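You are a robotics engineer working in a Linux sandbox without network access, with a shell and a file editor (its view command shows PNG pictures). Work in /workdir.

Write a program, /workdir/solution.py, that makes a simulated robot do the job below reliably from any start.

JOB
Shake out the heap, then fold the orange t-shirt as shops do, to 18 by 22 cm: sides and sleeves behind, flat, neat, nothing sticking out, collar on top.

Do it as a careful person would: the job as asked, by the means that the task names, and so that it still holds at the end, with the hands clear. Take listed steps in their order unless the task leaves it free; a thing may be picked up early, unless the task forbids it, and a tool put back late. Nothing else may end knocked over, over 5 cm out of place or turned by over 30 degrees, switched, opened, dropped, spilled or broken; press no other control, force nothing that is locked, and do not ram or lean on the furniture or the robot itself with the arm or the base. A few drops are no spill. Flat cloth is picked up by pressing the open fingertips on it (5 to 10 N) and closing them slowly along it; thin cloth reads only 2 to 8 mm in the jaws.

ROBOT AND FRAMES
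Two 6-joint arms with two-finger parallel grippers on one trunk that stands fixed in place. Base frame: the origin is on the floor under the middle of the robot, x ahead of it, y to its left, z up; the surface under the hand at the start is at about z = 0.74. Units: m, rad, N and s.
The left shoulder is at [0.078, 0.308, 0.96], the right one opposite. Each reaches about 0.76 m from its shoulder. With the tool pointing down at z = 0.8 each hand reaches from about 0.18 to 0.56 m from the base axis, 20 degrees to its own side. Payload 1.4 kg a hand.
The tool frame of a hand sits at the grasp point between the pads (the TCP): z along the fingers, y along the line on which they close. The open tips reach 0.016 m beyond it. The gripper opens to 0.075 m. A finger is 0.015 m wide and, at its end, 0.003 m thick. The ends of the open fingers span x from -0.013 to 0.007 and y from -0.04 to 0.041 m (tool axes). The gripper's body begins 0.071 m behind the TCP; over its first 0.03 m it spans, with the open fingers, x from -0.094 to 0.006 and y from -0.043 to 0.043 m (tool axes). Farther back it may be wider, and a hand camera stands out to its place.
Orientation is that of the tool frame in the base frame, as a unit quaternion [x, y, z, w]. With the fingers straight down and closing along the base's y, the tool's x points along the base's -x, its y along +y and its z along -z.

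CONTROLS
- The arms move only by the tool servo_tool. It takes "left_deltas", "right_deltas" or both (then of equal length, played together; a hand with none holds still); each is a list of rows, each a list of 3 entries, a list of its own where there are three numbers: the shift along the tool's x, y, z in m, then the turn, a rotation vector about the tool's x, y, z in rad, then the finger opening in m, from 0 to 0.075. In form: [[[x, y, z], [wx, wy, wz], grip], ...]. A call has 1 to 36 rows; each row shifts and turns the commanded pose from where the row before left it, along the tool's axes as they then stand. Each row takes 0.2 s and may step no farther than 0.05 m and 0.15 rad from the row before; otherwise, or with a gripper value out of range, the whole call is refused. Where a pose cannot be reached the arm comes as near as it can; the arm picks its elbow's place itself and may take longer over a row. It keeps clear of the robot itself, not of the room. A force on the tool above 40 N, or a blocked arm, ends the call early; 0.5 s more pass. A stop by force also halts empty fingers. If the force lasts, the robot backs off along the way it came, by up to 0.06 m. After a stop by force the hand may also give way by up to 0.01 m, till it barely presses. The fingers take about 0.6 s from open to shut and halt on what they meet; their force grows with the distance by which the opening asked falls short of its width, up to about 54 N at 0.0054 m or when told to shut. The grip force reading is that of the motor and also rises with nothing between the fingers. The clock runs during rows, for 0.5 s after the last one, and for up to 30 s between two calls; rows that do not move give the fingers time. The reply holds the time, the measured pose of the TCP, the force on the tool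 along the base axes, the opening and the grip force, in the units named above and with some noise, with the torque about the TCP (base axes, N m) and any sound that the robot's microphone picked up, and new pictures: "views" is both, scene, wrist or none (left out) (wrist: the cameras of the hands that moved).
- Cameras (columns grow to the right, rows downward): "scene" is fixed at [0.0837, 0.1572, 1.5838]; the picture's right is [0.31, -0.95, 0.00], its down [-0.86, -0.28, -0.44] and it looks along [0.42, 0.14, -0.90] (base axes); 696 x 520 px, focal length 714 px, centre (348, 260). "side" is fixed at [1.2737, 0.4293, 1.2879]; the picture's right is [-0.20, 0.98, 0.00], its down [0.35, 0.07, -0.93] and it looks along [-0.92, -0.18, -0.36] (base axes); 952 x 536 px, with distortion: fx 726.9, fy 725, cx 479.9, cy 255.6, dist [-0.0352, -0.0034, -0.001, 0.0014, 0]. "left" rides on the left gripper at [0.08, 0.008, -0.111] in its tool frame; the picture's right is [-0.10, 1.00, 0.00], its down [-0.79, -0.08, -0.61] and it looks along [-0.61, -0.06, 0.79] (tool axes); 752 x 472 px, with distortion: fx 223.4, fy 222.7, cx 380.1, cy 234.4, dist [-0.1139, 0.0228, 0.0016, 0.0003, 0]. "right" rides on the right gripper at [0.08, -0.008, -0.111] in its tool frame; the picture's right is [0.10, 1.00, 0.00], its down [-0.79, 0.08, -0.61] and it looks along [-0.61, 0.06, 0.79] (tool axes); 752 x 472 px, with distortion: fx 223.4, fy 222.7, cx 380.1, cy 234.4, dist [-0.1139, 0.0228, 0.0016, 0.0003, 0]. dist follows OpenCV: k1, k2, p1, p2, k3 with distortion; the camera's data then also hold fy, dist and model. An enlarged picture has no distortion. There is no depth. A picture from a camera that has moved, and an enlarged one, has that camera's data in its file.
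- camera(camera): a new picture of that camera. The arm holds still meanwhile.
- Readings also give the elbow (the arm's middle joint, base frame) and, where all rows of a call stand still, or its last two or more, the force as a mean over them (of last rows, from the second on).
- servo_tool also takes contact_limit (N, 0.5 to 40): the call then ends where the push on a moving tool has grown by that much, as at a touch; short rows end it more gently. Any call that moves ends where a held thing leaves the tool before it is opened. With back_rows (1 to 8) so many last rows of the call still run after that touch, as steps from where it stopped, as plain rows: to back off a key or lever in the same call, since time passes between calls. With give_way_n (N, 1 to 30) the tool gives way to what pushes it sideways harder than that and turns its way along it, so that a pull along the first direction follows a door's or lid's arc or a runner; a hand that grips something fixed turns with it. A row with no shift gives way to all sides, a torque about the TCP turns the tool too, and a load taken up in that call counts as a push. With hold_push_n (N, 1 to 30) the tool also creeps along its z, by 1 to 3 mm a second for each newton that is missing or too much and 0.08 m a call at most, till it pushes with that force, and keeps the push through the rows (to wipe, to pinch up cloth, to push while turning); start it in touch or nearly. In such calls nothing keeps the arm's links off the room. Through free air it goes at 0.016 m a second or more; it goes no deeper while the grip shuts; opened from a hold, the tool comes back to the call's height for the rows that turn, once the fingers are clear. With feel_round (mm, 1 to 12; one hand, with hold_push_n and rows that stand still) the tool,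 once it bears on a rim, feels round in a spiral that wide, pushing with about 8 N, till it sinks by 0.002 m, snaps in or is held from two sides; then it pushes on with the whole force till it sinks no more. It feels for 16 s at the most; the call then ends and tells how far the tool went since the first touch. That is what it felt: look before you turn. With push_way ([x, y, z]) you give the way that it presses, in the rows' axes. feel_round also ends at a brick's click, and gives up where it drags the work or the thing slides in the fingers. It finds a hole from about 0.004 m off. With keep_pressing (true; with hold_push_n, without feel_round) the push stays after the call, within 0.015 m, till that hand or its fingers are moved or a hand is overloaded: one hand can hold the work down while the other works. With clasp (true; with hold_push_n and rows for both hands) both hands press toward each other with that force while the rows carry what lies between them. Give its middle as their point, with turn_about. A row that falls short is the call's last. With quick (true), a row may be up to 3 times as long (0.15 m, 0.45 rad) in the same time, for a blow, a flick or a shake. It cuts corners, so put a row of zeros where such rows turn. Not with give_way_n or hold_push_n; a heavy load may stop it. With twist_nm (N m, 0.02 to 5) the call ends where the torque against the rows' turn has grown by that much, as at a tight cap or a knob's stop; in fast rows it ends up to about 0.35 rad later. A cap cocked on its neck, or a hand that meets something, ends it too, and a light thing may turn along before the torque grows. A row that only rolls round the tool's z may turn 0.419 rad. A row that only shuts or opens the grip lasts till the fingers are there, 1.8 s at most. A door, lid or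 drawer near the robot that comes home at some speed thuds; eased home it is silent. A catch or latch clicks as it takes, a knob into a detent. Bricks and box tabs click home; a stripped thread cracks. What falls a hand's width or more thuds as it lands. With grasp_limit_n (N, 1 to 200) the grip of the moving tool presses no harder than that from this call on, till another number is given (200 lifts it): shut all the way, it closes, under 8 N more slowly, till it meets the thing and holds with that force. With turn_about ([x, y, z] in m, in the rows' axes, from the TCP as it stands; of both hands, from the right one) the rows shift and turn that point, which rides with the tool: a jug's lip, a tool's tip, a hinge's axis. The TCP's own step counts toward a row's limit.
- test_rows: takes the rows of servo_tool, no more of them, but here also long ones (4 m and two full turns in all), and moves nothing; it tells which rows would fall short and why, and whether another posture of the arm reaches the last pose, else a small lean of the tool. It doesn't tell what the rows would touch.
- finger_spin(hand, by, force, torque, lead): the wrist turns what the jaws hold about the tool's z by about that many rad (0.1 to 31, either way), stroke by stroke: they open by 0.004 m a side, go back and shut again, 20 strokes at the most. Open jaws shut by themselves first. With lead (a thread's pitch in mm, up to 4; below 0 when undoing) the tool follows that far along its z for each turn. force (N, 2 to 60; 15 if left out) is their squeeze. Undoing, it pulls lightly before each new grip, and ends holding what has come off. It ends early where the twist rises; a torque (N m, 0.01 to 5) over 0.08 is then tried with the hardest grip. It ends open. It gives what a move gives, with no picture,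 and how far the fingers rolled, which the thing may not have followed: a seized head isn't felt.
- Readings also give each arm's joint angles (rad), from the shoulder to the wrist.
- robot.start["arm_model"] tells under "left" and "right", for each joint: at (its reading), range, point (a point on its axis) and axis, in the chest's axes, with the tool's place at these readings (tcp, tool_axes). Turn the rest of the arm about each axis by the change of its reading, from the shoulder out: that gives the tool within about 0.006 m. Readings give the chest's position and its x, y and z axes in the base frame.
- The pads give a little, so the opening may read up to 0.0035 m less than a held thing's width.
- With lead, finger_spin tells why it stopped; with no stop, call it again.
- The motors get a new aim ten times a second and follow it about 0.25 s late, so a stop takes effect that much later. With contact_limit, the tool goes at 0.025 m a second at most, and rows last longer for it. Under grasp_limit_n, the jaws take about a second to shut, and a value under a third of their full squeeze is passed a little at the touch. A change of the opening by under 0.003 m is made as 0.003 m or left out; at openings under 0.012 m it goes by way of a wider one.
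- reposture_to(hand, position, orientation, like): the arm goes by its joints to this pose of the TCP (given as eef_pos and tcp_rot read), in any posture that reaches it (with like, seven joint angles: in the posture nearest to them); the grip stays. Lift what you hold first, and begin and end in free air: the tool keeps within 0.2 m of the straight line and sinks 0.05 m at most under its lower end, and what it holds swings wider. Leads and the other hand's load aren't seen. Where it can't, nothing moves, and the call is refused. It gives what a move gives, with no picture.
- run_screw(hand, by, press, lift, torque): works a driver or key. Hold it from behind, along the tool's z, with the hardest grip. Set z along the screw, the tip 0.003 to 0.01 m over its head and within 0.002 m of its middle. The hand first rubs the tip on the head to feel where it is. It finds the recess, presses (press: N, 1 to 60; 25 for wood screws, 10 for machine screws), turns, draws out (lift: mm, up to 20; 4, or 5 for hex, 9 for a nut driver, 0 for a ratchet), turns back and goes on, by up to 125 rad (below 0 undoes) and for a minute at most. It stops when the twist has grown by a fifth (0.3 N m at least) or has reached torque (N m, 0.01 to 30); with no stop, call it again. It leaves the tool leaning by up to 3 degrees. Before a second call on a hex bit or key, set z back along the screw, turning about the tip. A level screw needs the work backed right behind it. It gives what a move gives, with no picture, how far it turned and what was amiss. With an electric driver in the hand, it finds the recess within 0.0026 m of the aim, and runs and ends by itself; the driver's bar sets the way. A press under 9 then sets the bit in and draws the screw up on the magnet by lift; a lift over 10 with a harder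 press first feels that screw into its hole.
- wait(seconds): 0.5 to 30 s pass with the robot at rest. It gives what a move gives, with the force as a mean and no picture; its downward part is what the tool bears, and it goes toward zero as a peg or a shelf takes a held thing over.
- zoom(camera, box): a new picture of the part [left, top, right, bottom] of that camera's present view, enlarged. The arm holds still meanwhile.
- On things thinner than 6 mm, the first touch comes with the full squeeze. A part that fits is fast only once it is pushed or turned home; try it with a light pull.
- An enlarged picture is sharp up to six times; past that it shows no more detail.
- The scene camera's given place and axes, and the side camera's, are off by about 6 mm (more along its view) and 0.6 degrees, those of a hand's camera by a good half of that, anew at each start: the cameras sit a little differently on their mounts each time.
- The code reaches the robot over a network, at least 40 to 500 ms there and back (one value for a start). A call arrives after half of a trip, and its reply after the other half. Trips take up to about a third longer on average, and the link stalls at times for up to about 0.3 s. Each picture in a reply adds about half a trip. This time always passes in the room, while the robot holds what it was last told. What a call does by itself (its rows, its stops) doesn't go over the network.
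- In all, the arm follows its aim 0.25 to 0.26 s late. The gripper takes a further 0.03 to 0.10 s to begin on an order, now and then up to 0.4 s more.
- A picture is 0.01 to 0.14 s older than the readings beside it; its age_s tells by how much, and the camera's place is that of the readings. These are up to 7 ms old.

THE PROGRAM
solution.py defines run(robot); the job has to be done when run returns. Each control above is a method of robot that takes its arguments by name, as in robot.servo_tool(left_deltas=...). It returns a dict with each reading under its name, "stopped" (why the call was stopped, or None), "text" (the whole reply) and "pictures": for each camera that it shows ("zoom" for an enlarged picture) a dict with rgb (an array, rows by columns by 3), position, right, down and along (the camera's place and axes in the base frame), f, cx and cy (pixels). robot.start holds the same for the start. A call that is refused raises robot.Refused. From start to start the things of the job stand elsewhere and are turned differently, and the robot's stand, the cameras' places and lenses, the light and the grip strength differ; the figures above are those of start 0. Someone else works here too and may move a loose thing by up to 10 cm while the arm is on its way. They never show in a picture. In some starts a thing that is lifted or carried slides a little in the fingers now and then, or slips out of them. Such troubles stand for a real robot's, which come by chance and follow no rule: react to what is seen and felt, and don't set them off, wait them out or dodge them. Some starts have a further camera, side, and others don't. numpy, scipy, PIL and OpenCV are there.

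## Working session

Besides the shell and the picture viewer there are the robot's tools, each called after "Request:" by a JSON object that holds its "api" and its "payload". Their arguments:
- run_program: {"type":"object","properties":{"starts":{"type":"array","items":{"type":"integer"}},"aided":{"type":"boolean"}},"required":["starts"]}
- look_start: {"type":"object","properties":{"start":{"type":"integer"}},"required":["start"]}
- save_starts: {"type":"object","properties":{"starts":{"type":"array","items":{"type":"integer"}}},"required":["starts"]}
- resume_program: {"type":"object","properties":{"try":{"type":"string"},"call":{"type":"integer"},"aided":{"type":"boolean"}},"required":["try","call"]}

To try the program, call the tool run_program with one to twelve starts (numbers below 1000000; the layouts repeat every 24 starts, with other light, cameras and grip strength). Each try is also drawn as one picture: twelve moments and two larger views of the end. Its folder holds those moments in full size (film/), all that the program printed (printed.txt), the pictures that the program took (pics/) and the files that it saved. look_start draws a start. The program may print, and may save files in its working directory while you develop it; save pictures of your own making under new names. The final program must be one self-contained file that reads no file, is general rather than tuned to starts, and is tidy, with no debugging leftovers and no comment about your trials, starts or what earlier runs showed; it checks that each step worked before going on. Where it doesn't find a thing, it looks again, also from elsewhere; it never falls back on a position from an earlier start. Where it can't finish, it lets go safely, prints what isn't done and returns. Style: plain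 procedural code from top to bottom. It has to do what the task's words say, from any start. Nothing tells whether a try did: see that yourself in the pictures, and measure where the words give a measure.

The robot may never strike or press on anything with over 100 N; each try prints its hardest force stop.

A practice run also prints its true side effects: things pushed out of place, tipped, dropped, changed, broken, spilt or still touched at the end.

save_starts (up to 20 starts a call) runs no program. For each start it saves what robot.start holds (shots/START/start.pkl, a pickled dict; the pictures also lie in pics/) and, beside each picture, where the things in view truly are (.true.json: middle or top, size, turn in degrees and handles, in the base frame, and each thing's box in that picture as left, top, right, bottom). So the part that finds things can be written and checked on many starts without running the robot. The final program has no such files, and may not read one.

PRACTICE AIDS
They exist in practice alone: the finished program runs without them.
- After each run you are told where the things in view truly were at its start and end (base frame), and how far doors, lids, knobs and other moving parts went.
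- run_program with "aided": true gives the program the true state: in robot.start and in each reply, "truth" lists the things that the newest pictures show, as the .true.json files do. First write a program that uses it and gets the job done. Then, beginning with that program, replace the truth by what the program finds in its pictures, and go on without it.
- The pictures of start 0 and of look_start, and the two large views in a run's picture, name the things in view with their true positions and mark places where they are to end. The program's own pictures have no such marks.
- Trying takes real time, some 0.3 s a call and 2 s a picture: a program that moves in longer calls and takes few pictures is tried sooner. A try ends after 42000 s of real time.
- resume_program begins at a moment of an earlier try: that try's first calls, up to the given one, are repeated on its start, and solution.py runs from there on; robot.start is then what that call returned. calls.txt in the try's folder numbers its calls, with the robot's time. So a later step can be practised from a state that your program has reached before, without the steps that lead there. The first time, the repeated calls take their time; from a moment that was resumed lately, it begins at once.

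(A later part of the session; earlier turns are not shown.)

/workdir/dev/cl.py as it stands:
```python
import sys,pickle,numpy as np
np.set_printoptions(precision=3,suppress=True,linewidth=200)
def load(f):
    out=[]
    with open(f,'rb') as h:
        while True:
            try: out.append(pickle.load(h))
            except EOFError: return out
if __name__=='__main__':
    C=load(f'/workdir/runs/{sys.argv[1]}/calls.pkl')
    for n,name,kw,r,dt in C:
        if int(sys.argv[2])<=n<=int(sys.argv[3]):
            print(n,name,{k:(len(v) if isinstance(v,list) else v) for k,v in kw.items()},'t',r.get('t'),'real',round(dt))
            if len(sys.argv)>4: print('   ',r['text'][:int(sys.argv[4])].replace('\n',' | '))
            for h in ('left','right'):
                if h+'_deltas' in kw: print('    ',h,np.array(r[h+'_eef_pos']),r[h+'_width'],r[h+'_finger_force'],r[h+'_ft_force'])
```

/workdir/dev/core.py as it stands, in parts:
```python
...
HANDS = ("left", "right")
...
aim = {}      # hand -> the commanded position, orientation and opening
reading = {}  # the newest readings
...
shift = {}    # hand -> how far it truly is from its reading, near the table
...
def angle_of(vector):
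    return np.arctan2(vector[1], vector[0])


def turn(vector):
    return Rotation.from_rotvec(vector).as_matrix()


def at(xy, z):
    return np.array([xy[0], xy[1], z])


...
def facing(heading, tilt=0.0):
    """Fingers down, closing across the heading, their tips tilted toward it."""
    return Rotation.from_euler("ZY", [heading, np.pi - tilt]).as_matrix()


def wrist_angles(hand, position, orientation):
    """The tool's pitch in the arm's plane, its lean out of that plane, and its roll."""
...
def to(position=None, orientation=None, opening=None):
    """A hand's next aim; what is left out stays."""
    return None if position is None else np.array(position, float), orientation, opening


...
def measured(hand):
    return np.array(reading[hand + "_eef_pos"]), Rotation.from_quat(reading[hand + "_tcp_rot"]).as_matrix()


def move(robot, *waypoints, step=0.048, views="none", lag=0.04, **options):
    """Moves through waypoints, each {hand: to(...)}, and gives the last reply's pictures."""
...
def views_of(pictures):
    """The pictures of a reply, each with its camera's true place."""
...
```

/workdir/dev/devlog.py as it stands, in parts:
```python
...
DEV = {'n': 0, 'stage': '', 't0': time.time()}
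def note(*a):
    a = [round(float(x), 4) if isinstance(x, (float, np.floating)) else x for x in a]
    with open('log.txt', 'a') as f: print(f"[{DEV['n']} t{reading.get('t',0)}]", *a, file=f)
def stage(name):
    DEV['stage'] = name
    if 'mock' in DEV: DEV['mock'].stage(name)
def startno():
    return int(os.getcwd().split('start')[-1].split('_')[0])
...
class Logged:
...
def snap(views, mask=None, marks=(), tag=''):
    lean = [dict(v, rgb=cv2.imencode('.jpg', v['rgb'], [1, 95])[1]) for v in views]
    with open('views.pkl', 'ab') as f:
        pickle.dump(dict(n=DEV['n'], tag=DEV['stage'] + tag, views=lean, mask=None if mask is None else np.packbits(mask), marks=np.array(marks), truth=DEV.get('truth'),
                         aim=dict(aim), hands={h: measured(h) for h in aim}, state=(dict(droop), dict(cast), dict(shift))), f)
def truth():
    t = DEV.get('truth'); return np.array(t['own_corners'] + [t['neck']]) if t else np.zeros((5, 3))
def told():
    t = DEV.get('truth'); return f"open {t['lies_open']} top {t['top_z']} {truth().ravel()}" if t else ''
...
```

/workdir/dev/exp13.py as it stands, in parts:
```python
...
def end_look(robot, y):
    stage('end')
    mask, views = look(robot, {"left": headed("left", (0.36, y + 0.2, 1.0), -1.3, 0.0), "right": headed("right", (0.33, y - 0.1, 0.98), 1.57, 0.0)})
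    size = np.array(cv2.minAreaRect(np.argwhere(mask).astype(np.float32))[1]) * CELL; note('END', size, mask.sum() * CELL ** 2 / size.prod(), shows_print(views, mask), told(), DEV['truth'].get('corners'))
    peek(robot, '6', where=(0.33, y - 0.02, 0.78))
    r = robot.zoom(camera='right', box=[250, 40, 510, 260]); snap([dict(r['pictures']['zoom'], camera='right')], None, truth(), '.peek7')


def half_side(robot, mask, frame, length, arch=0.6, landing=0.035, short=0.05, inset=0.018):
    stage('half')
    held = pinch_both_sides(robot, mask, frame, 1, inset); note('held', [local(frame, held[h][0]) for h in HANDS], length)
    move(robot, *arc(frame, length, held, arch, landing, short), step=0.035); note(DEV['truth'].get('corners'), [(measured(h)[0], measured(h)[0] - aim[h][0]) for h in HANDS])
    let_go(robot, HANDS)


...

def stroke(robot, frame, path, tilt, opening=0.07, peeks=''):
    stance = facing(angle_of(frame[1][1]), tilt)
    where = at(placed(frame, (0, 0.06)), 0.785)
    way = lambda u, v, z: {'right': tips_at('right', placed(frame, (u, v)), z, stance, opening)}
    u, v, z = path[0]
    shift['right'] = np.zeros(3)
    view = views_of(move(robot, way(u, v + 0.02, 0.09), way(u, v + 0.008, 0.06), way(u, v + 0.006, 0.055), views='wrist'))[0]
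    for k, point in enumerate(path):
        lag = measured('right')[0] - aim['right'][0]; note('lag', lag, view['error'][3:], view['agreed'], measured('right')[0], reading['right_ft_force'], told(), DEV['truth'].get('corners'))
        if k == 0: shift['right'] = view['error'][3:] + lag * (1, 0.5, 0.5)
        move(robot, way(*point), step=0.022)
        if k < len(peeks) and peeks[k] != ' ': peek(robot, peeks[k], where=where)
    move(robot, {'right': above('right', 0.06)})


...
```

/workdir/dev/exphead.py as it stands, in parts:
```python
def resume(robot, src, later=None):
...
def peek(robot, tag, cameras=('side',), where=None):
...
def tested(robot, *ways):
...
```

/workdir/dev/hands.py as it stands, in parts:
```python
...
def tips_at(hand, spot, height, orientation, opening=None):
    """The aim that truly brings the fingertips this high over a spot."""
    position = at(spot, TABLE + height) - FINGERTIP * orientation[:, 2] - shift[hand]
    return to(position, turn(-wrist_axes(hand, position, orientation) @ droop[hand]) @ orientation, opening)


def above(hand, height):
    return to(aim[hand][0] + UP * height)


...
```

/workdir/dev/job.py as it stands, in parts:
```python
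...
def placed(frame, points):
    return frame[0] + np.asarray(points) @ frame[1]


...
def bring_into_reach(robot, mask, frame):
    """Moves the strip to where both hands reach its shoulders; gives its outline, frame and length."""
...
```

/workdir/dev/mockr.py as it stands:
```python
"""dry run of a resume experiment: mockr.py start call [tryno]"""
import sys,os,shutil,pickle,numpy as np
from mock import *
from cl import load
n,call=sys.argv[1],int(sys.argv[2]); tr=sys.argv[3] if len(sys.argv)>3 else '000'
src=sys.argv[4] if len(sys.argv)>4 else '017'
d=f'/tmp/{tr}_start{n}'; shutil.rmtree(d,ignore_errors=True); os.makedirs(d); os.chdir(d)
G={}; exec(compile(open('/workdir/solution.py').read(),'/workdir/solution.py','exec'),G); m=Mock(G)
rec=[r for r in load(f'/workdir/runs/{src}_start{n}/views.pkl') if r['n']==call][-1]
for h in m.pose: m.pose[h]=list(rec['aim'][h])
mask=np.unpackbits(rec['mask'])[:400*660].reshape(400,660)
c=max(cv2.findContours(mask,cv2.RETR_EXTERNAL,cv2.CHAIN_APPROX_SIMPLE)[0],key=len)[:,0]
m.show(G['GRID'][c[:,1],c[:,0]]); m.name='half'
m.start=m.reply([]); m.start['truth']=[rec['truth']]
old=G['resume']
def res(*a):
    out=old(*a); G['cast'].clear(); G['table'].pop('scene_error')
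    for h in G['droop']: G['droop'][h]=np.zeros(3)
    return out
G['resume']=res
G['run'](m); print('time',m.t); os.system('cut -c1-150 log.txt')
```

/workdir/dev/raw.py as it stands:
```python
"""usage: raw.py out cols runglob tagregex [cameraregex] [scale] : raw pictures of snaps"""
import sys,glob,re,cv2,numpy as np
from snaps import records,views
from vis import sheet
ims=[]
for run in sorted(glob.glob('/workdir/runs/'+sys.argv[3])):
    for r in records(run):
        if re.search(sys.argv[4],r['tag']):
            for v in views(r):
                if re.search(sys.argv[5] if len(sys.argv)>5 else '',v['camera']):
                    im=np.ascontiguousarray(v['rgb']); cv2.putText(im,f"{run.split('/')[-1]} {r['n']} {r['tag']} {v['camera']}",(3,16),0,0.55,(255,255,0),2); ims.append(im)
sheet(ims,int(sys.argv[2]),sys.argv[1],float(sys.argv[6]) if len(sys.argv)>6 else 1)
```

View /workdir/view/a.png

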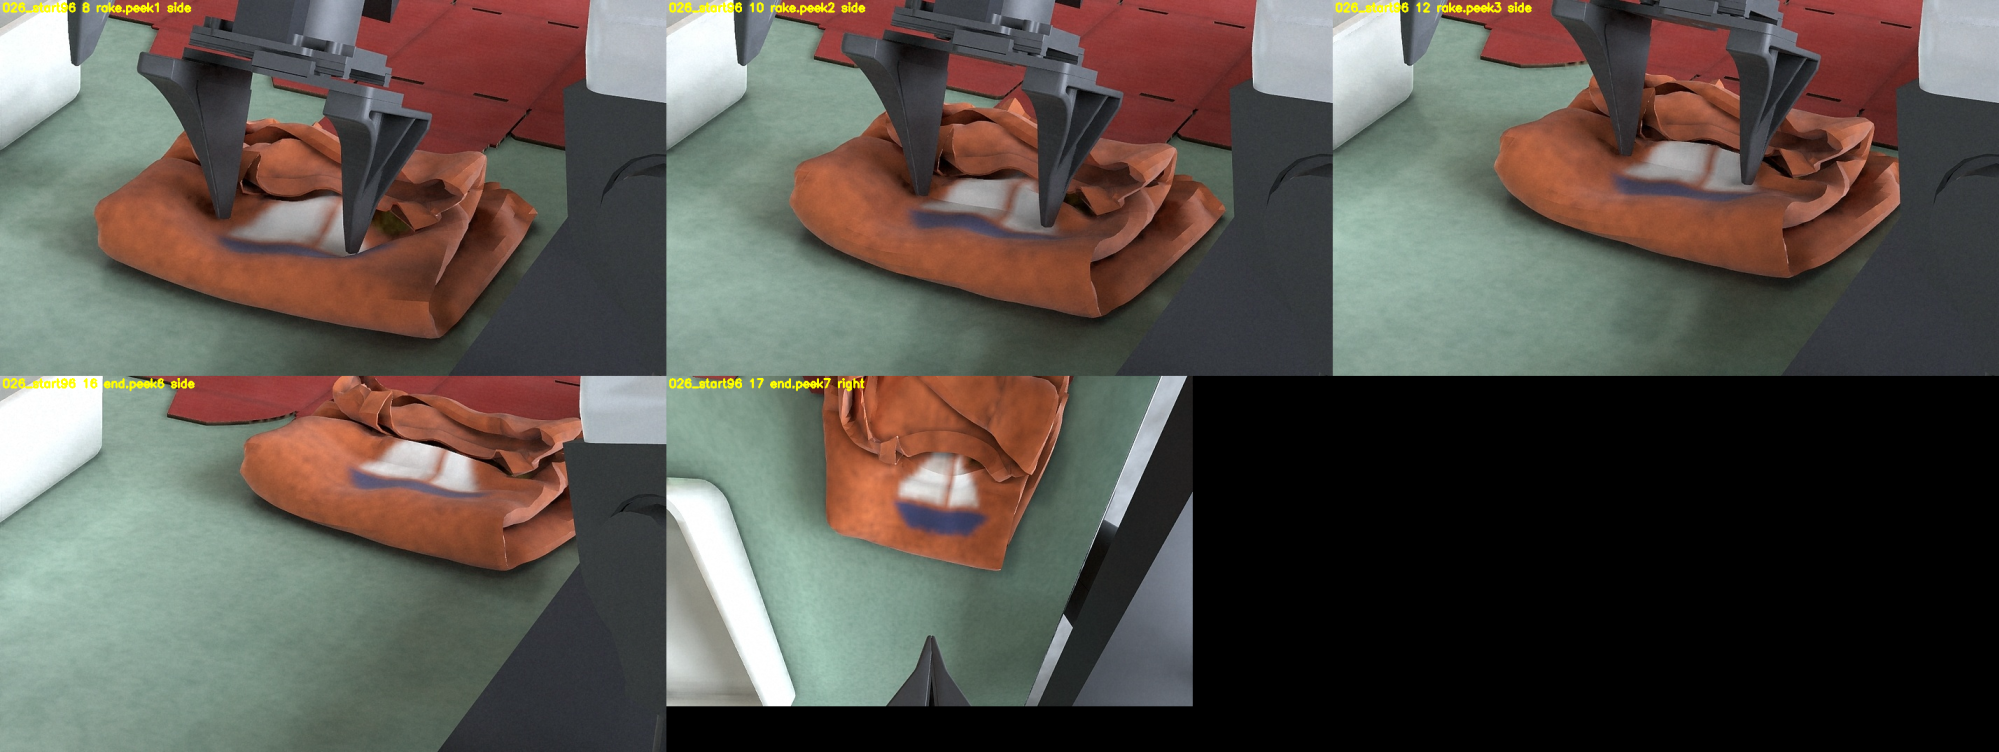

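```bash
cd /workdir/dev; python - <<'E'
s=open('exp13.py').read()
a=s.index('def stroke'); 
new='''def stroke(robot, frame, path, tilt, opening=0.07, peeks='', first=False):
    stance = facing(angle_of(frame[1][1]), tilt)
    where = at(placed(frame, (0, 0.06)), 0.785)
    way = lambda u, v, z: {'right': tips_at('right', placed(frame, (u, v)), z, stance, opening)}
    u, v, z = path[0]
    if not first: move(robot, way(u, v, 0.07), way(u, v, 0.05))
    for k, point in enumerate(path):
        move(robot, way(*point), step=0.022)
        note('lag', measured('right')[0] - aim['right'][0], measured('right')[0], reading['right_ft_force'], reading['left_ft_force'], measured('left')[0], told(), DEV['truth'].get('corners'))
        if k < len(peeks) and peeks[k] != ' ': peek(robot, peeks[k], where=where)
    move(robot, {'right': above('right', 0.06)})


def run(robot):
    global LANE
    LANE = 0.325
    robot = Logged(robot); n = startno()
    mask, frame = resume(robot, f'017_start{n}', '023_start96' if n == 96 else None)
    mask, frame, length = bring_into_reach(robot, mask, frame)
    short = 0.06
    half_side(robot, mask, frame, length, short=short)
    stage('rake'); y = frame[0][1] + 0.1
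    pin, start, tilt = length / 2 - 0.069 + short / 2, short + 0.076, 0.45
    stances = {'left': turn(at(frame[1][0], 0) * -0.7) @ facing(angle_of(frame[1][0])), 'right': facing(angle_of(frame[1][1]), tilt)}
    note(stances['left'][:, 2], wrist_angles('left', np.array([0.33, 0.04, 0.76]), stances['left']))
    both = lambda *vz: {h: tips_at(h, placed(frame, (0, v)), z, stances[h], o) for h, (v, z), o in zip(HANDS, vz, (0.0, 0.07))}
    shift.update({h: np.zeros(3) for h in HANDS})
    ways = [{'left': to(aim['left'][0] + (0.01, 0.16, 0.03))}, both((pin + 0.1, 0.09), (start - 0.0, 0.09)), both((pin + 0.02, 0.065), (start + 0.006, 0.06)), both((pin + 0.015, 0.06), (start + 0.004, 0.055))]
    note(tested(robot, *ways, both((pin, 0.0), (start, 0.055)), both((pin, 0.0), (start, 0.015)))[:400])
    views = {v['camera']: v for v in views_of(move(robot, *ways, views='wrist'))}
    snap(list(views.values()), None, truth(), '.peek0')
    for h in HANDS:
        lag = measured(h)[0] - aim[h][0]; note('lag', h, lag, views[h]['error'][3:], views[h]['agreed']); shift[h] = views[h]['error'][3:] + lag * (0.8, 0.5, 0.5)
    move(robot, both((pin, 0.03), (start, 0.055)), both((pin, 0.0), (start, 0.04)), both((pin, -0.004), (start, 0.025)), step=0.03)
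    stroke(robot, frame, [(0, start, 0.015), (0, short + 0.02, 0.016), (0, -0.045, 0.018)], tilt, peeks='123', first=True)
    for side in (1, -1):
        stroke(robot, frame, [(0.03 * side, 0.07, 0.018), (0.045 * side, -0.05, 0.014)], 0.5, 0.05, peeks=' 4')
    move(robot, {'left': above('left', 0.06)})
    end_look(robot, y)
'''
open('exp14.py','w').write(s[:a]+new)
E
cat core.py hands.py job.py devlog.py exphead.py exp14.py > ../solution.py; python mockr.py 96 70 2>&1 | tail -32
```

```text
[0 t0] resumed 5 drag.look
[0 t0]   profile [-0.01  0.41] [-0.082 -0.088 -0.089 -0.089 -0.089 -0.088 -0.086  0.082  0.09   0.093  0.091  0.089  0.088  0.086]
[0 t0] strip [ 0.33  -0.123] 90 0.4081
[1 t2.5]   pinch left [0.412 0.254] moved [-0.03 -0.  ] agreed 0.0 shift [0. 0. 0.]
[1 t2.5]   pinch right [0.242 0.268] moved [-4.028 -0.028] agreed 0.0 shift [0. 0. 0.]
[2 t4.6]   closed left bite 0.028 0.009 head -90 tilt 0.52 off 0 lag [0. 0. 0.] 0 w 0.004 50.0
[2 t4.6]   closed right bite 0.028 0.009 head 90 tilt 0.52 off 0 lag [0. 0. 0.] 0 w 0.004 50.0
[2 t4.6] held [array([0.056, 0.377]), array([-0.062,  0.392])] 0.4081
[3 t8.7] None [(array([ 0.404, -0.024,  0.789]), array([ 0., -0.,  0.])), (array([ 0.25 , -0.056,  0.789]), array([0., 0., 0.]))]
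[4 t10.0] [ 0.005 -0.644 -0.765] [ 0.358 -0.615 -0.576]
[5 t10.0] every row is in reach
[6 t14.3] lag left [ 0. -0.  0.] [0. 0. 0.] 0.0
[6 t14.3] lag right [0. 0. 0.] [0. 0. 0.] 0.0
[8 t16.7] lag [0. 0. 0.] [0.329 0.006 0.769] [0, 0, 0] [0, 0, 0] [0.329 0.052 0.748] open 0.9 top 0.75 [0. 0. 0. 0. 0. 0. 0. 0. 0. 0. 0. 0. 0. 0. 0.] 
[9 t16.7]   peek 1 [0.329 0.052 0.748] [0.329 0.006 0.769] 0.004 0.07 open 0.9 top 0.75 [0. 0. 0. 0. 0. 0. 0. 0. 0. 0. 0. 0. 0. 0. 0.]
[10 t18.0] lag [0. 0. 0.] [ 0.33 -0.05  0.77] [0, 0, 0] [0, 0, 0] [0.329 0.052 0.748] open 0.9 top 0.75 [0. 0. 0. 0. 0. 0. 0. 0. 0. 0. 0. 0. 0. 0. 0.]
[11 t18.0]   peek 2 [0.329 0.052 0.748] [ 0.33 -0.05  0.77] 0.004 0.07 open 0.9 top 0.75 [0. 0. 0. 0. 0. 0. 0. 0. 0. 0. 0. 0. 0. 0. 0.]
[12 t19.9] lag [ 0. -0.  0.] [ 0.331 -0.175  0.772] [0, 0, 0] [0, 0, 0] [0.329 0.052 0.748] open 0.9 top 0.75 [0. 0. 0. 0. 0. 0. 0. 0. 0. 0. 0. 0. 0. 
[13 t19.9]   peek 3 [0.329 0.052 0.748] [ 0.331 -0.175  0.772] 0.004 0.07 open 0.9 top 0.75 [0. 0. 0. 0. 0. 0. 0. 0. 0. 0. 0. 0. 0. 0. 0.]
[16 t23.6] lag [0. 0. 0.] [ 0.36  -0.061  0.772] [0, 0, 0] [0, 0, 0] [0.329 0.052 0.748] open 0.9 top 0.75 [0. 0. 0. 0. 0. 0. 0. 0. 0. 0. 0. 0. 0. 0. 
[17 t25.5] lag [ 0. -0.  0.] [ 0.376 -0.181  0.768] [0, 0, 0] [0, 0, 0] [0.329 0.052 0.748] open 0.9 top 0.75 [0. 0. 0. 0. 0. 0. 0. 0. 0. 0. 0. 0. 0. 
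[18 t25.5]   peek 4 [0.329 0.052 0.748] [ 0.376 -0.181  0.768] 0.004 0.05 open 0.9 top 0.75 [0. 0. 0. 0. 0. 0. 0. 0. 0. 0. 0. 0. 0. 0. 0.]
[21 t29.2] lag [0. 0. 0.] [ 0.3   -0.061  0.772] [0, 0, 0] [0, 0, 0] [0.329 0.052 0.748] open 0.9 top 0.75 [0. 0. 0. 0. 0. 0. 0. 0. 0. 0. 0. 0. 0. 0. 
[22 t31.1] lag [ 0. -0.  0.] [ 0.286 -0.181  0.768] [0, 0, 0] [0, 0, 0] [0.329 0.052 0.748] open 0.9 top 0.75 [0. 0. 0. 0. 0. 0. 0. 0. 0. 0. 0. 0. 0. 
[23 t31.1]   peek 4 [0.329 0.052 0.748] [ 0.286 -0.181  0.768] 0.004 0.05 open 0.9 top 0.75 [0. 0. 0. 0. 0. 0. 0. 0. 0. 0. 0. 0. 0. 0. 0.]
[26 t35.8] end look [0, 0, 0] area 0.0715 open 0.9 top 0.75 [0. 0. 0. 0. 0. 0. 0. 0. 0. 0. 0. 0. 0. 0. 0.]
[26 t35.8]   print [np.int64(0), np.int64(0), np.int64(0)]
[26 t35.8] END [0.428 0.182] 0.9179 False open 0.9 top 0.75 [0. 0. 0. 0. 0. 0. 0. 0. 0. 0. 0. 0. 0. 0. 0.] None
[27 t35.8]   peek 6 [0.36  0.177 1.   ] [ 0.33  -0.123  0.98 ] 0.004 0.004 open 0.9 top 0.75 [0. 0. 0. 0. 0. 0. 0. 0. 0. 0. 0. 0. 0. 0. 0.]
time 35.800000000000004
```

Request:
{"api": "resume_program", "payload": {"try": "023_start96", "call": 70, "aided": true}}

```text
start 96: the program ran to its end; ended at 193 s after 28 calls; force stops 0; side effects: none; picture: runs/027_start96/film.png
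truly, at the start (base frame, m): orange t-shirt middle [0.417, 0.351, 0.772], its own corners (two of the hem, then the upper outer ends) [[0.496, 0.355, 0.741], [0.424, 0.346, 0.741], [0.368, 0.449, 0.741], [0.472, 0.274, 0.741]], the middle of its top edge [0.333, 0.373, 0.745], 20% lying open; red mailer left inner wall middle [0.34, -0.158, 0.741], turned to 0.0 degrees (shut 90.0, open 0.0); red mailer left wall top middle [0.34, -0.193, 0.741], turned to 0.0 degrees (shut 90.0, open 0.0); red mailer left outer wall middle [0.34, -0.229, 0.741], turned to -0.0 degrees (shut 90.0, open 0.0); red mailer left front ear middle [0.255, -0.241, 0.741], turned to -0.0 degrees (shut 90.0, open 0.0); red mailer left back ear middle [0.425, -0.241, 0.741], turned to 0.0 degrees (shut 90.0, open 0.0); red mailer left lid wing middle [0.511, -0.249, 0.741], turned to 0.0 degrees (shut 90.0, open 0.0); enamel basin middle [0.654, 0.015, 0.78], turned -88.0 degrees
truly, at the end (base frame, m): orange t-shirt middle [0.332, -0.041, 0.753], its own corners (two of the hem, then the upper outer ends) [[0.381, -0.124, 0.746], [0.299, -0.107, 0.752], [0.405, -0.079, 0.756], [0.307, -0.072, 0.752]], the middle of its top edge [0.335, -0.145, 0.745], 28% lying open; red mailer left inner wall middle [0.34, -0.158, 0.741], turned to 0.0 degrees (shut 90.0, open 0.0); red mailer left wall top middle [0.34, -0.193, 0.741], turned to 0.0 degrees (shut 90.0, open 0.0); red mailer left outer wall middle [0.34, -0.229, 0.741], turned to -0.0 degrees (shut 90.0, open 0.0); red mailer left front ear middle [0.255, -0.241, 0.741], turned to -0.0 degrees (shut 90.0, open 0.0); red mailer left back ear middle [0.425, -0.241, 0.741], turned to 0.0 degrees (shut 90.0, open 0.0); red mailer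 left lid wing middle [0.511, -0.249, 0.741], turned to 0.0 degrees (shut 90.0, open 0.0); red mailer middle [0.34, -0.35, 0.741], turned -90.0 degrees; red mailer front wall middle [0.254, -0.35, 0.741], turned to -0.0 degrees (shut 90.0, open 0.0); red mailer back wall middle [0.427, -0.35, 0.741], turned to -0.0 degrees (shut 90.0, open 0.0); red mailer lid middle [0.511, -0.35, 0.741], turned to 0.0 degrees (shut 90.0, open 0.0); enamel basin middle [0.654, 0.015, 0.78], turned -88.0 degrees; red mailer right outer wall middle [0.34, -0.471, 0.741], turned to -0.0 degrees (shut 90.0, open 0.0); red mailer tuck flap middle [0.593, -0.35, 0.741], turned to 0.0 degrees (shut 90.0, open 0.0); red mailer right back ear middle [0.425, -0.459, 0.741], turned to -0.0 degrees (shut 90.0, open 0.0); red mailer right lid wing middle [0.511, -0.451, 0.741], turned to 0.0 degrees (shut 90.0, open 0.0)
truly, parts that move: red mailer left inner wall turns from 90 (shut) to 0 (open) degrees: 0 at the start, 0 to 0 on the way, 0 at the end; red mailer left wall top turns from 90 (shut) to 0 (open) degrees: 0 at the start, 0 to 0 on the way, 0 at the end; red mailer left outer wall turns from 90 (shut) to 0 (open) degrees: -0 at the start, -0 to -0 on the way, -0 at the end; red mailer left front ear turns from 90 (shut) to 0 (open) degrees: -0 at the start, -0 to -0 on the way, -0 at the end; red mailer left back ear turns from 90 (shut) to 0 (open) degrees: 0 at the start, 0 to 0 on the way, 0 at the end; red mailer left lid wing turns from 90 (shut) to 0 (open) degrees: 0 at the start, 0 to 0 on the way, 0 at the end; red mailer front wall turns from 90 (shut) to 0 (open) degrees: -0 at the start, -0 to -0 on the way, -0 at the end; red mailer back wall turns from 90 (shut) to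 0 (open) degrees: -0 at the start, -0 to -0 on the way, -0 at the end
```

```bash
cd /workdir/dev; cat ../runs/027_start96/log.txt | cut -c1-330; python raw.py a.png 3 '027_*' 'peek' '' 0.7
```

```text
[0 t155.9] resumed 5 drag.look
[0 t155.9]   profile [-0.01  0.41] [-0.082 -0.088 -0.089 -0.089 -0.089 -0.088 -0.086  0.082  0.09   0.093  0.091  0.089  0.088  0.086]
[0 t155.9] strip [ 0.33  -0.123] 90 0.4081
[1 t158.4]   pinch left [0.412 0.254] moved [-1.988 -0.014] agreed 25.0 shift [ 3.982 -0.323  0.836]
[1 t158.4]   pinch right [0.242 0.268] moved [3.972 0.028] agreed 7.0 shift [-0.242  0.956  0.   ]
[2 t161.7]   closed left bite 0.028 0.009 head -90 tilt 0.52 off 0 lag [-2.49  -1.66  17.964] 13.7 w 0.0034 53.9
[2 t161.7]   closed right bite 0.028 0.009 head 90 tilt 0.52 off 0 lag [ 8.102 19.24  31.551] 7.0 w 0.0031 44.0
[2 t161.7] held [array([0.054, 0.377]), array([-0.054,  0.392])] 0.4081
[3 t165.7] [[0.41, -0.112, 0.742], [0.42, 0.051, 0.768], [0.233, 0.064, 0.76], [0.23, -0.105, 0.744]] [(array([ 0.395, -0.023,  0.792]), array([-0.003,  0.   ,  0.004])), (array([ 0.261, -0.051,  0.793]), array([0.003, 0.006, 0.005]))]
[4 t167.1] [ 0.005 -0.644 -0.765] [ 0.358 -0.615 -0.576]
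[5 t167.1] every row is in reach
[6 t171.6] lag left [-0.002  0.003  0.001] [ 0.006  0.005 -0.005] 53.0
[6 t171.6] lag right [0.001 0.001 0.004] [ 0.001 -0.001 -0.001] 19.0
[8 t173.9] lag [0.001 0.002 0.003] [0.329 0.008 0.771] [-2.4, -1.1, 1.1] [-0.2, 1.4, 5.5] [0.328 0.042 0.763] open 0.24 top 0.803 [ 0.381 -0.117  0.746  0.302 -0.103  0.757  0.405 -0.055  0.77   0.308 -0.067  0.753  0.328 -0.013  0.772] [[0.41, -0.112, 0.742], [0.415, 0.053, 0.761], [0.24, 0.063, 0.769], [0.23, -0.105, 0.744]]
[9 t173.9]   peek 1 [0.328 0.042 0.763] [0.329 0.008 0.771] 0.0 0.0701 open 0.24 top 0.803 [ 0.381 -0.117  0.746  0.302 -0.103  0.757  0.405 -0.055  0.77   0.308 -0.067  0.753  0.328 -0.013  0.772]
[10 t175.3] lag [0.    0.008 0.001] [ 0.329 -0.043  0.771] [1.7, 3.1, -0.8] [-1.2, 1.0, 4.3] [0.328 0.042 0.763] open 0.23 top 0.811 [ 0.381 -0.122  0.749  0.302 -0.105  0.757  0.405 -0.074  0.756  0.307 -0.07   0.753  0.327 -0.047  0.779] [[0.409, -0.117, 0.742], [0.414, 0.044, 0.76], [0.24, 0.06, 0.77], [0.228, -0.106, 0.745]]
[11 t175.3]   peek 2 [0.328 0.042 0.763] [ 0.329 -0.043  0.771] 0.0 0.0701 open 0.23 top 0.811 [ 0.381 -0.122  0.749  0.301 -0.105  0.757  0.405 -0.074  0.756  0.307 -0.07   0.753  0.327 -0.047  0.779]
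[12 t177.2] lag [-0.001  0.002 -0.001] [ 0.329 -0.174  0.77 ] [2.0, 0.4, -0.6] [-1.0, 1.7, 3.9] [0.328 0.042 0.764] open 0.27 top 0.783 [ 0.381 -0.124  0.747  0.3   -0.107  0.753  0.405 -0.078  0.757  0.307 -0.071  0.754  0.332 -0.143  0.75 ] [[0.414, -0.14, 0.764], [0.415, 0.044, 0.758], [0.239, 0.06, 0.77], [0.26, -0.162, 0.74
[13 t177.2]   peek 3 [0.328 0.042 0.764] [ 0.329 -0.174  0.77 ] 0.0 0.0701 open 0.27 top 0.784 [ 0.381 -0.124  0.747  0.3   -0.107  0.753  0.405 -0.078  0.757  0.307 -0.071  0.754  0.332 -0.143  0.75 ]
[16 t180.7] lag [0.002 0.002 0.001] [ 0.361 -0.059  0.773] [-0.6, -0.8, 1.6] [-0.9, 1.6, 5.3] [0.328 0.042 0.764] open 0.27 top 0.783 [ 0.381 -0.124  0.748  0.3   -0.107  0.753  0.405 -0.078  0.756  0.307 -0.071  0.754  0.332 -0.142  0.751] [[0.414, -0.139, 0.765], [0.416, 0.044, 0.757], [0.24, 0.06, 0.77], [0.26, -0.162, 0.747]
[17 t182.5] lag [-0.     0.001 -0.002] [ 0.374 -0.179  0.765] [1.2, 0.6, -0.7] [-0.9, 1.8, 4.4] [0.328 0.042 0.764] open 0.28 top 0.783 [ 0.381 -0.124  0.746  0.3   -0.107  0.753  0.405 -0.079  0.756  0.307 -0.072  0.754  0.337 -0.146  0.745] [[0.421, -0.141, 0.754], [0.415, 0.043, 0.758], [0.24, 0.059, 0.77], [0.258, -0.162, 0.
[18 t182.5]   peek 4 [0.328 0.042 0.764] [ 0.374 -0.179  0.765] 0.0 0.0505 open 0.28 top 0.783 [ 0.381 -0.124  0.746  0.3   -0.107  0.753  0.405 -0.079  0.756  0.307 -0.072  0.754  0.337 -0.146  0.745]
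[21 t186.0] lag [0.    0.002 0.001] [ 0.299 -0.059  0.773] [-0.2, -0.1, 1.4] [-0.9, 2.0, 3.7] [0.328 0.042 0.763] open 0.28 top 0.783 [ 0.381 -0.124  0.746  0.3   -0.107  0.753  0.405 -0.079  0.756  0.308 -0.072  0.753  0.337 -0.146  0.746] [[0.42, -0.141, 0.755], [0.416, 0.043, 0.758], [0.24, 0.059, 0.771], [0.259, -0.162, 0.74
[22 t187.8] lag [-0.     0.    -0.002] [ 0.284 -0.181  0.765] [0.5, 1.0, 0.0] [-1.3, 1.0, 5.3] [0.328 0.042 0.764] open 0.28 top 0.783 [ 0.381 -0.124  0.746  0.299 -0.107  0.752  0.405 -0.079  0.756  0.307 -0.072  0.752  0.334 -0.145  0.745] [[0.419, -0.141, 0.756], [0.416, 0.043, 0.758], [0.24, 0.059, 0.771], [0.258, -0.164, 0.
[23 t187.8]   peek 4 [0.328 0.042 0.764] [ 0.284 -0.181  0.765] 0.0 0.0505 open 0.28 top 0.783 [ 0.381 -0.124  0.746  0.299 -0.107  0.752  0.405 -0.079  0.756  0.307 -0.072  0.752  0.335 -0.145  0.745]
[26 t192.3] end look [0, 68, 81] area 0.0417 open 0.28 top 0.783 [ 0.381 -0.124  0.746  0.299 -0.107  0.752  0.405 -0.079  0.756  0.307 -0.072  0.752  0.335 -0.145  0.745]
[26 t192.3]   print [np.int64(584), np.int64(504), np.int64(581)]
[26 t192.3] END [0.202 0.238] 0.8657 True open 0.28 top 0.783 [ 0.381 -0.124  0.746  0.299 -0.107  0.752  0.405 -0.079  0.756  0.307 -0.072  0.752  0.335 -0.145  0.745] [[0.42, -0.141, 0.755], [0.416, 0.044, 0.757], [0.238, 0.059, 0.768], [0.258, -0.164, 0.742]]
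[27 t192.3]   peek 6 [0.357 0.177 0.996] [ 0.329 -0.124  0.978] 0.0 0.0 open 0.28 top 0.783 [ 0.381 -0.124  0.746  0.299 -0.107  0.752  0.405 -0.079  0.756  0.307 -0.072  0.752  0.335 -0.145  0.745]
```

View /workdir/view/a.png

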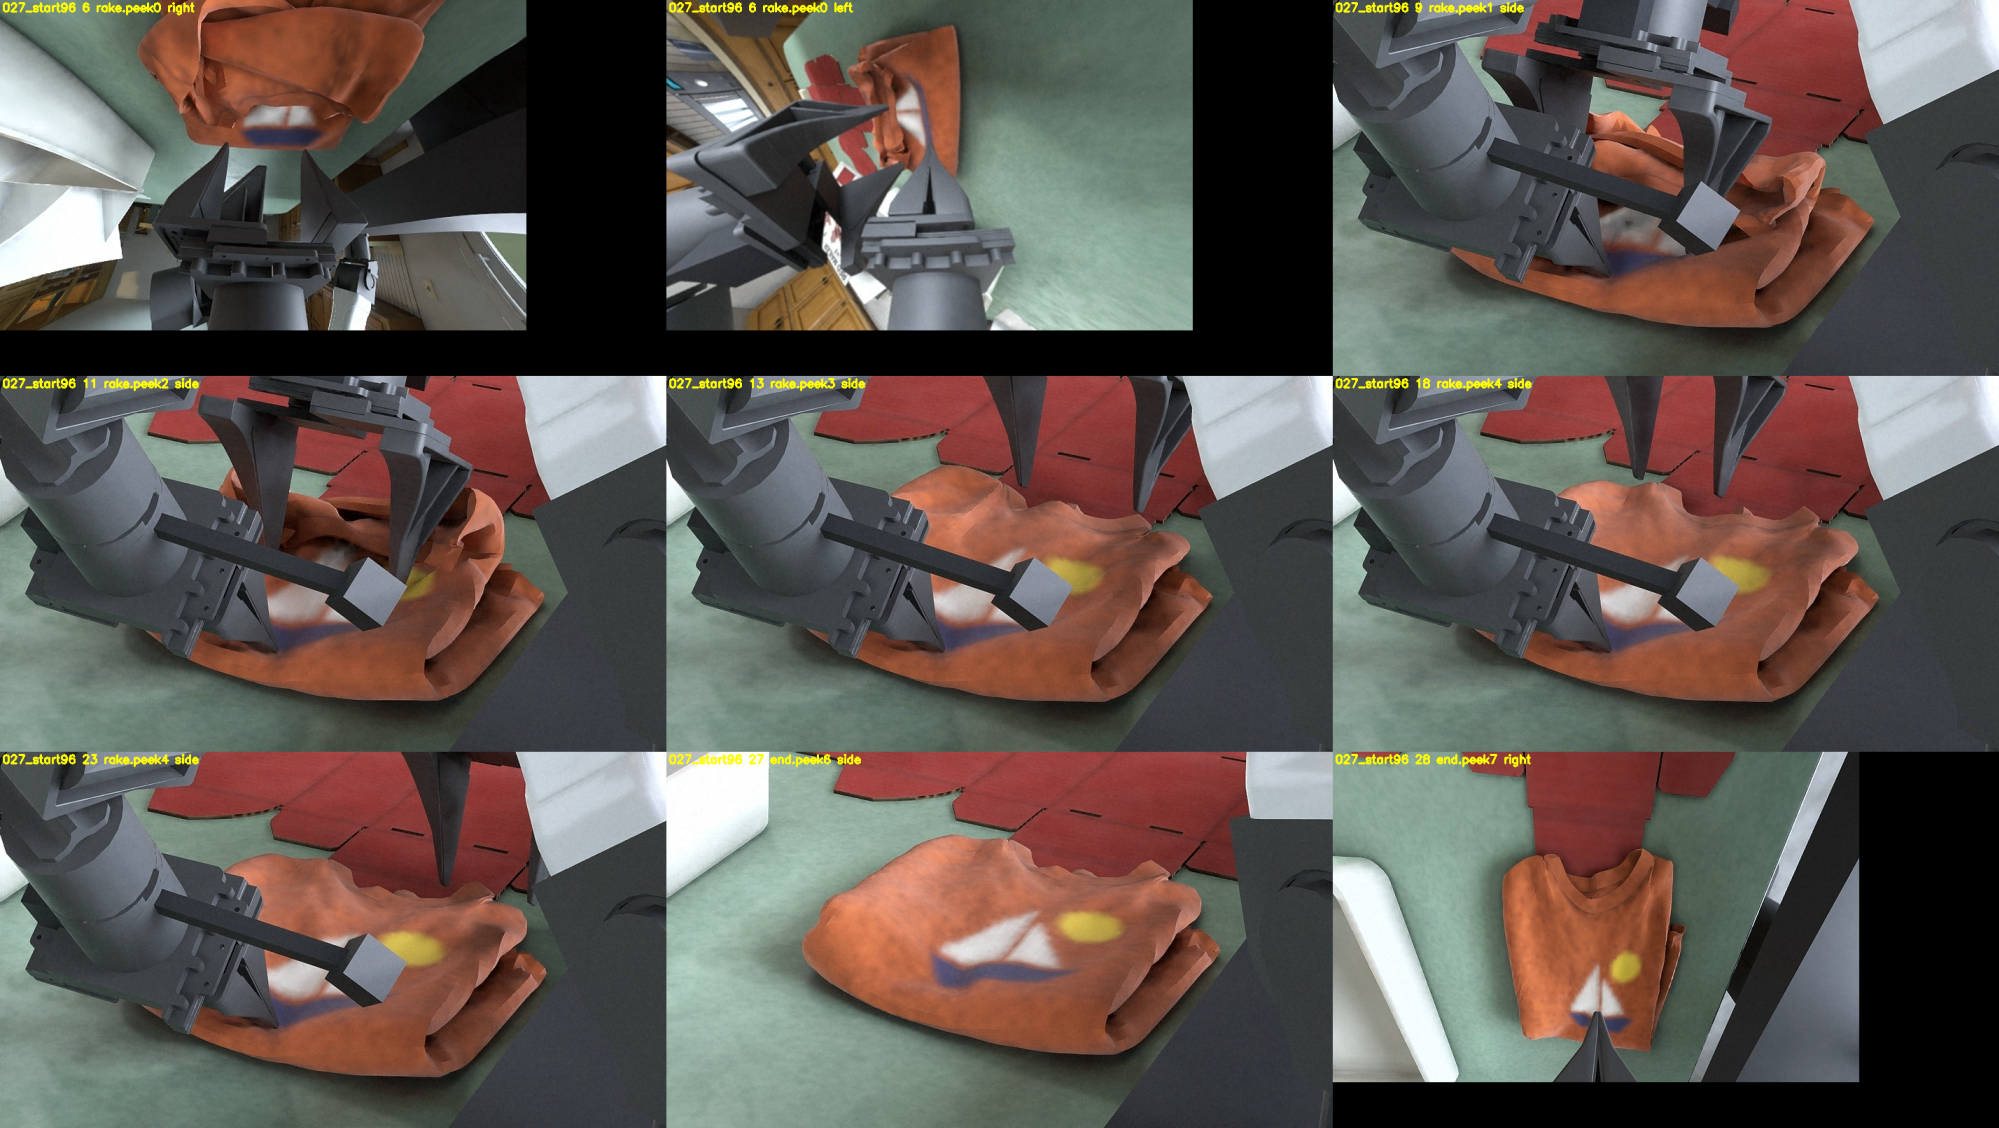

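```bash
cd /workdir/dev; python raw.py a.png 3 '027_*' 'end.look' '' 0.9; python snaps.py b.png 1 3 '027_*' 'end.look' 0.18 0.5 -0.24 0.14; python - <<'E'
import cv2,numpy as np
a=cv2.imread('/workdir/view/a.png'); b=cv2.imread('/workdir/view/b.png')
H=a.shape[0]+b.shape[0]; W=max(a.shape[1],b.shape[1]); o=np.zeros((H,W,3),np.uint8); o[:a.shape[0],:a.shape[1]]=a; o[a.shape[0]:,:b.shape[1]]=b; cv2.imwrite('/workdir/view/a.png',o)
E
```

```text
(no output)
```

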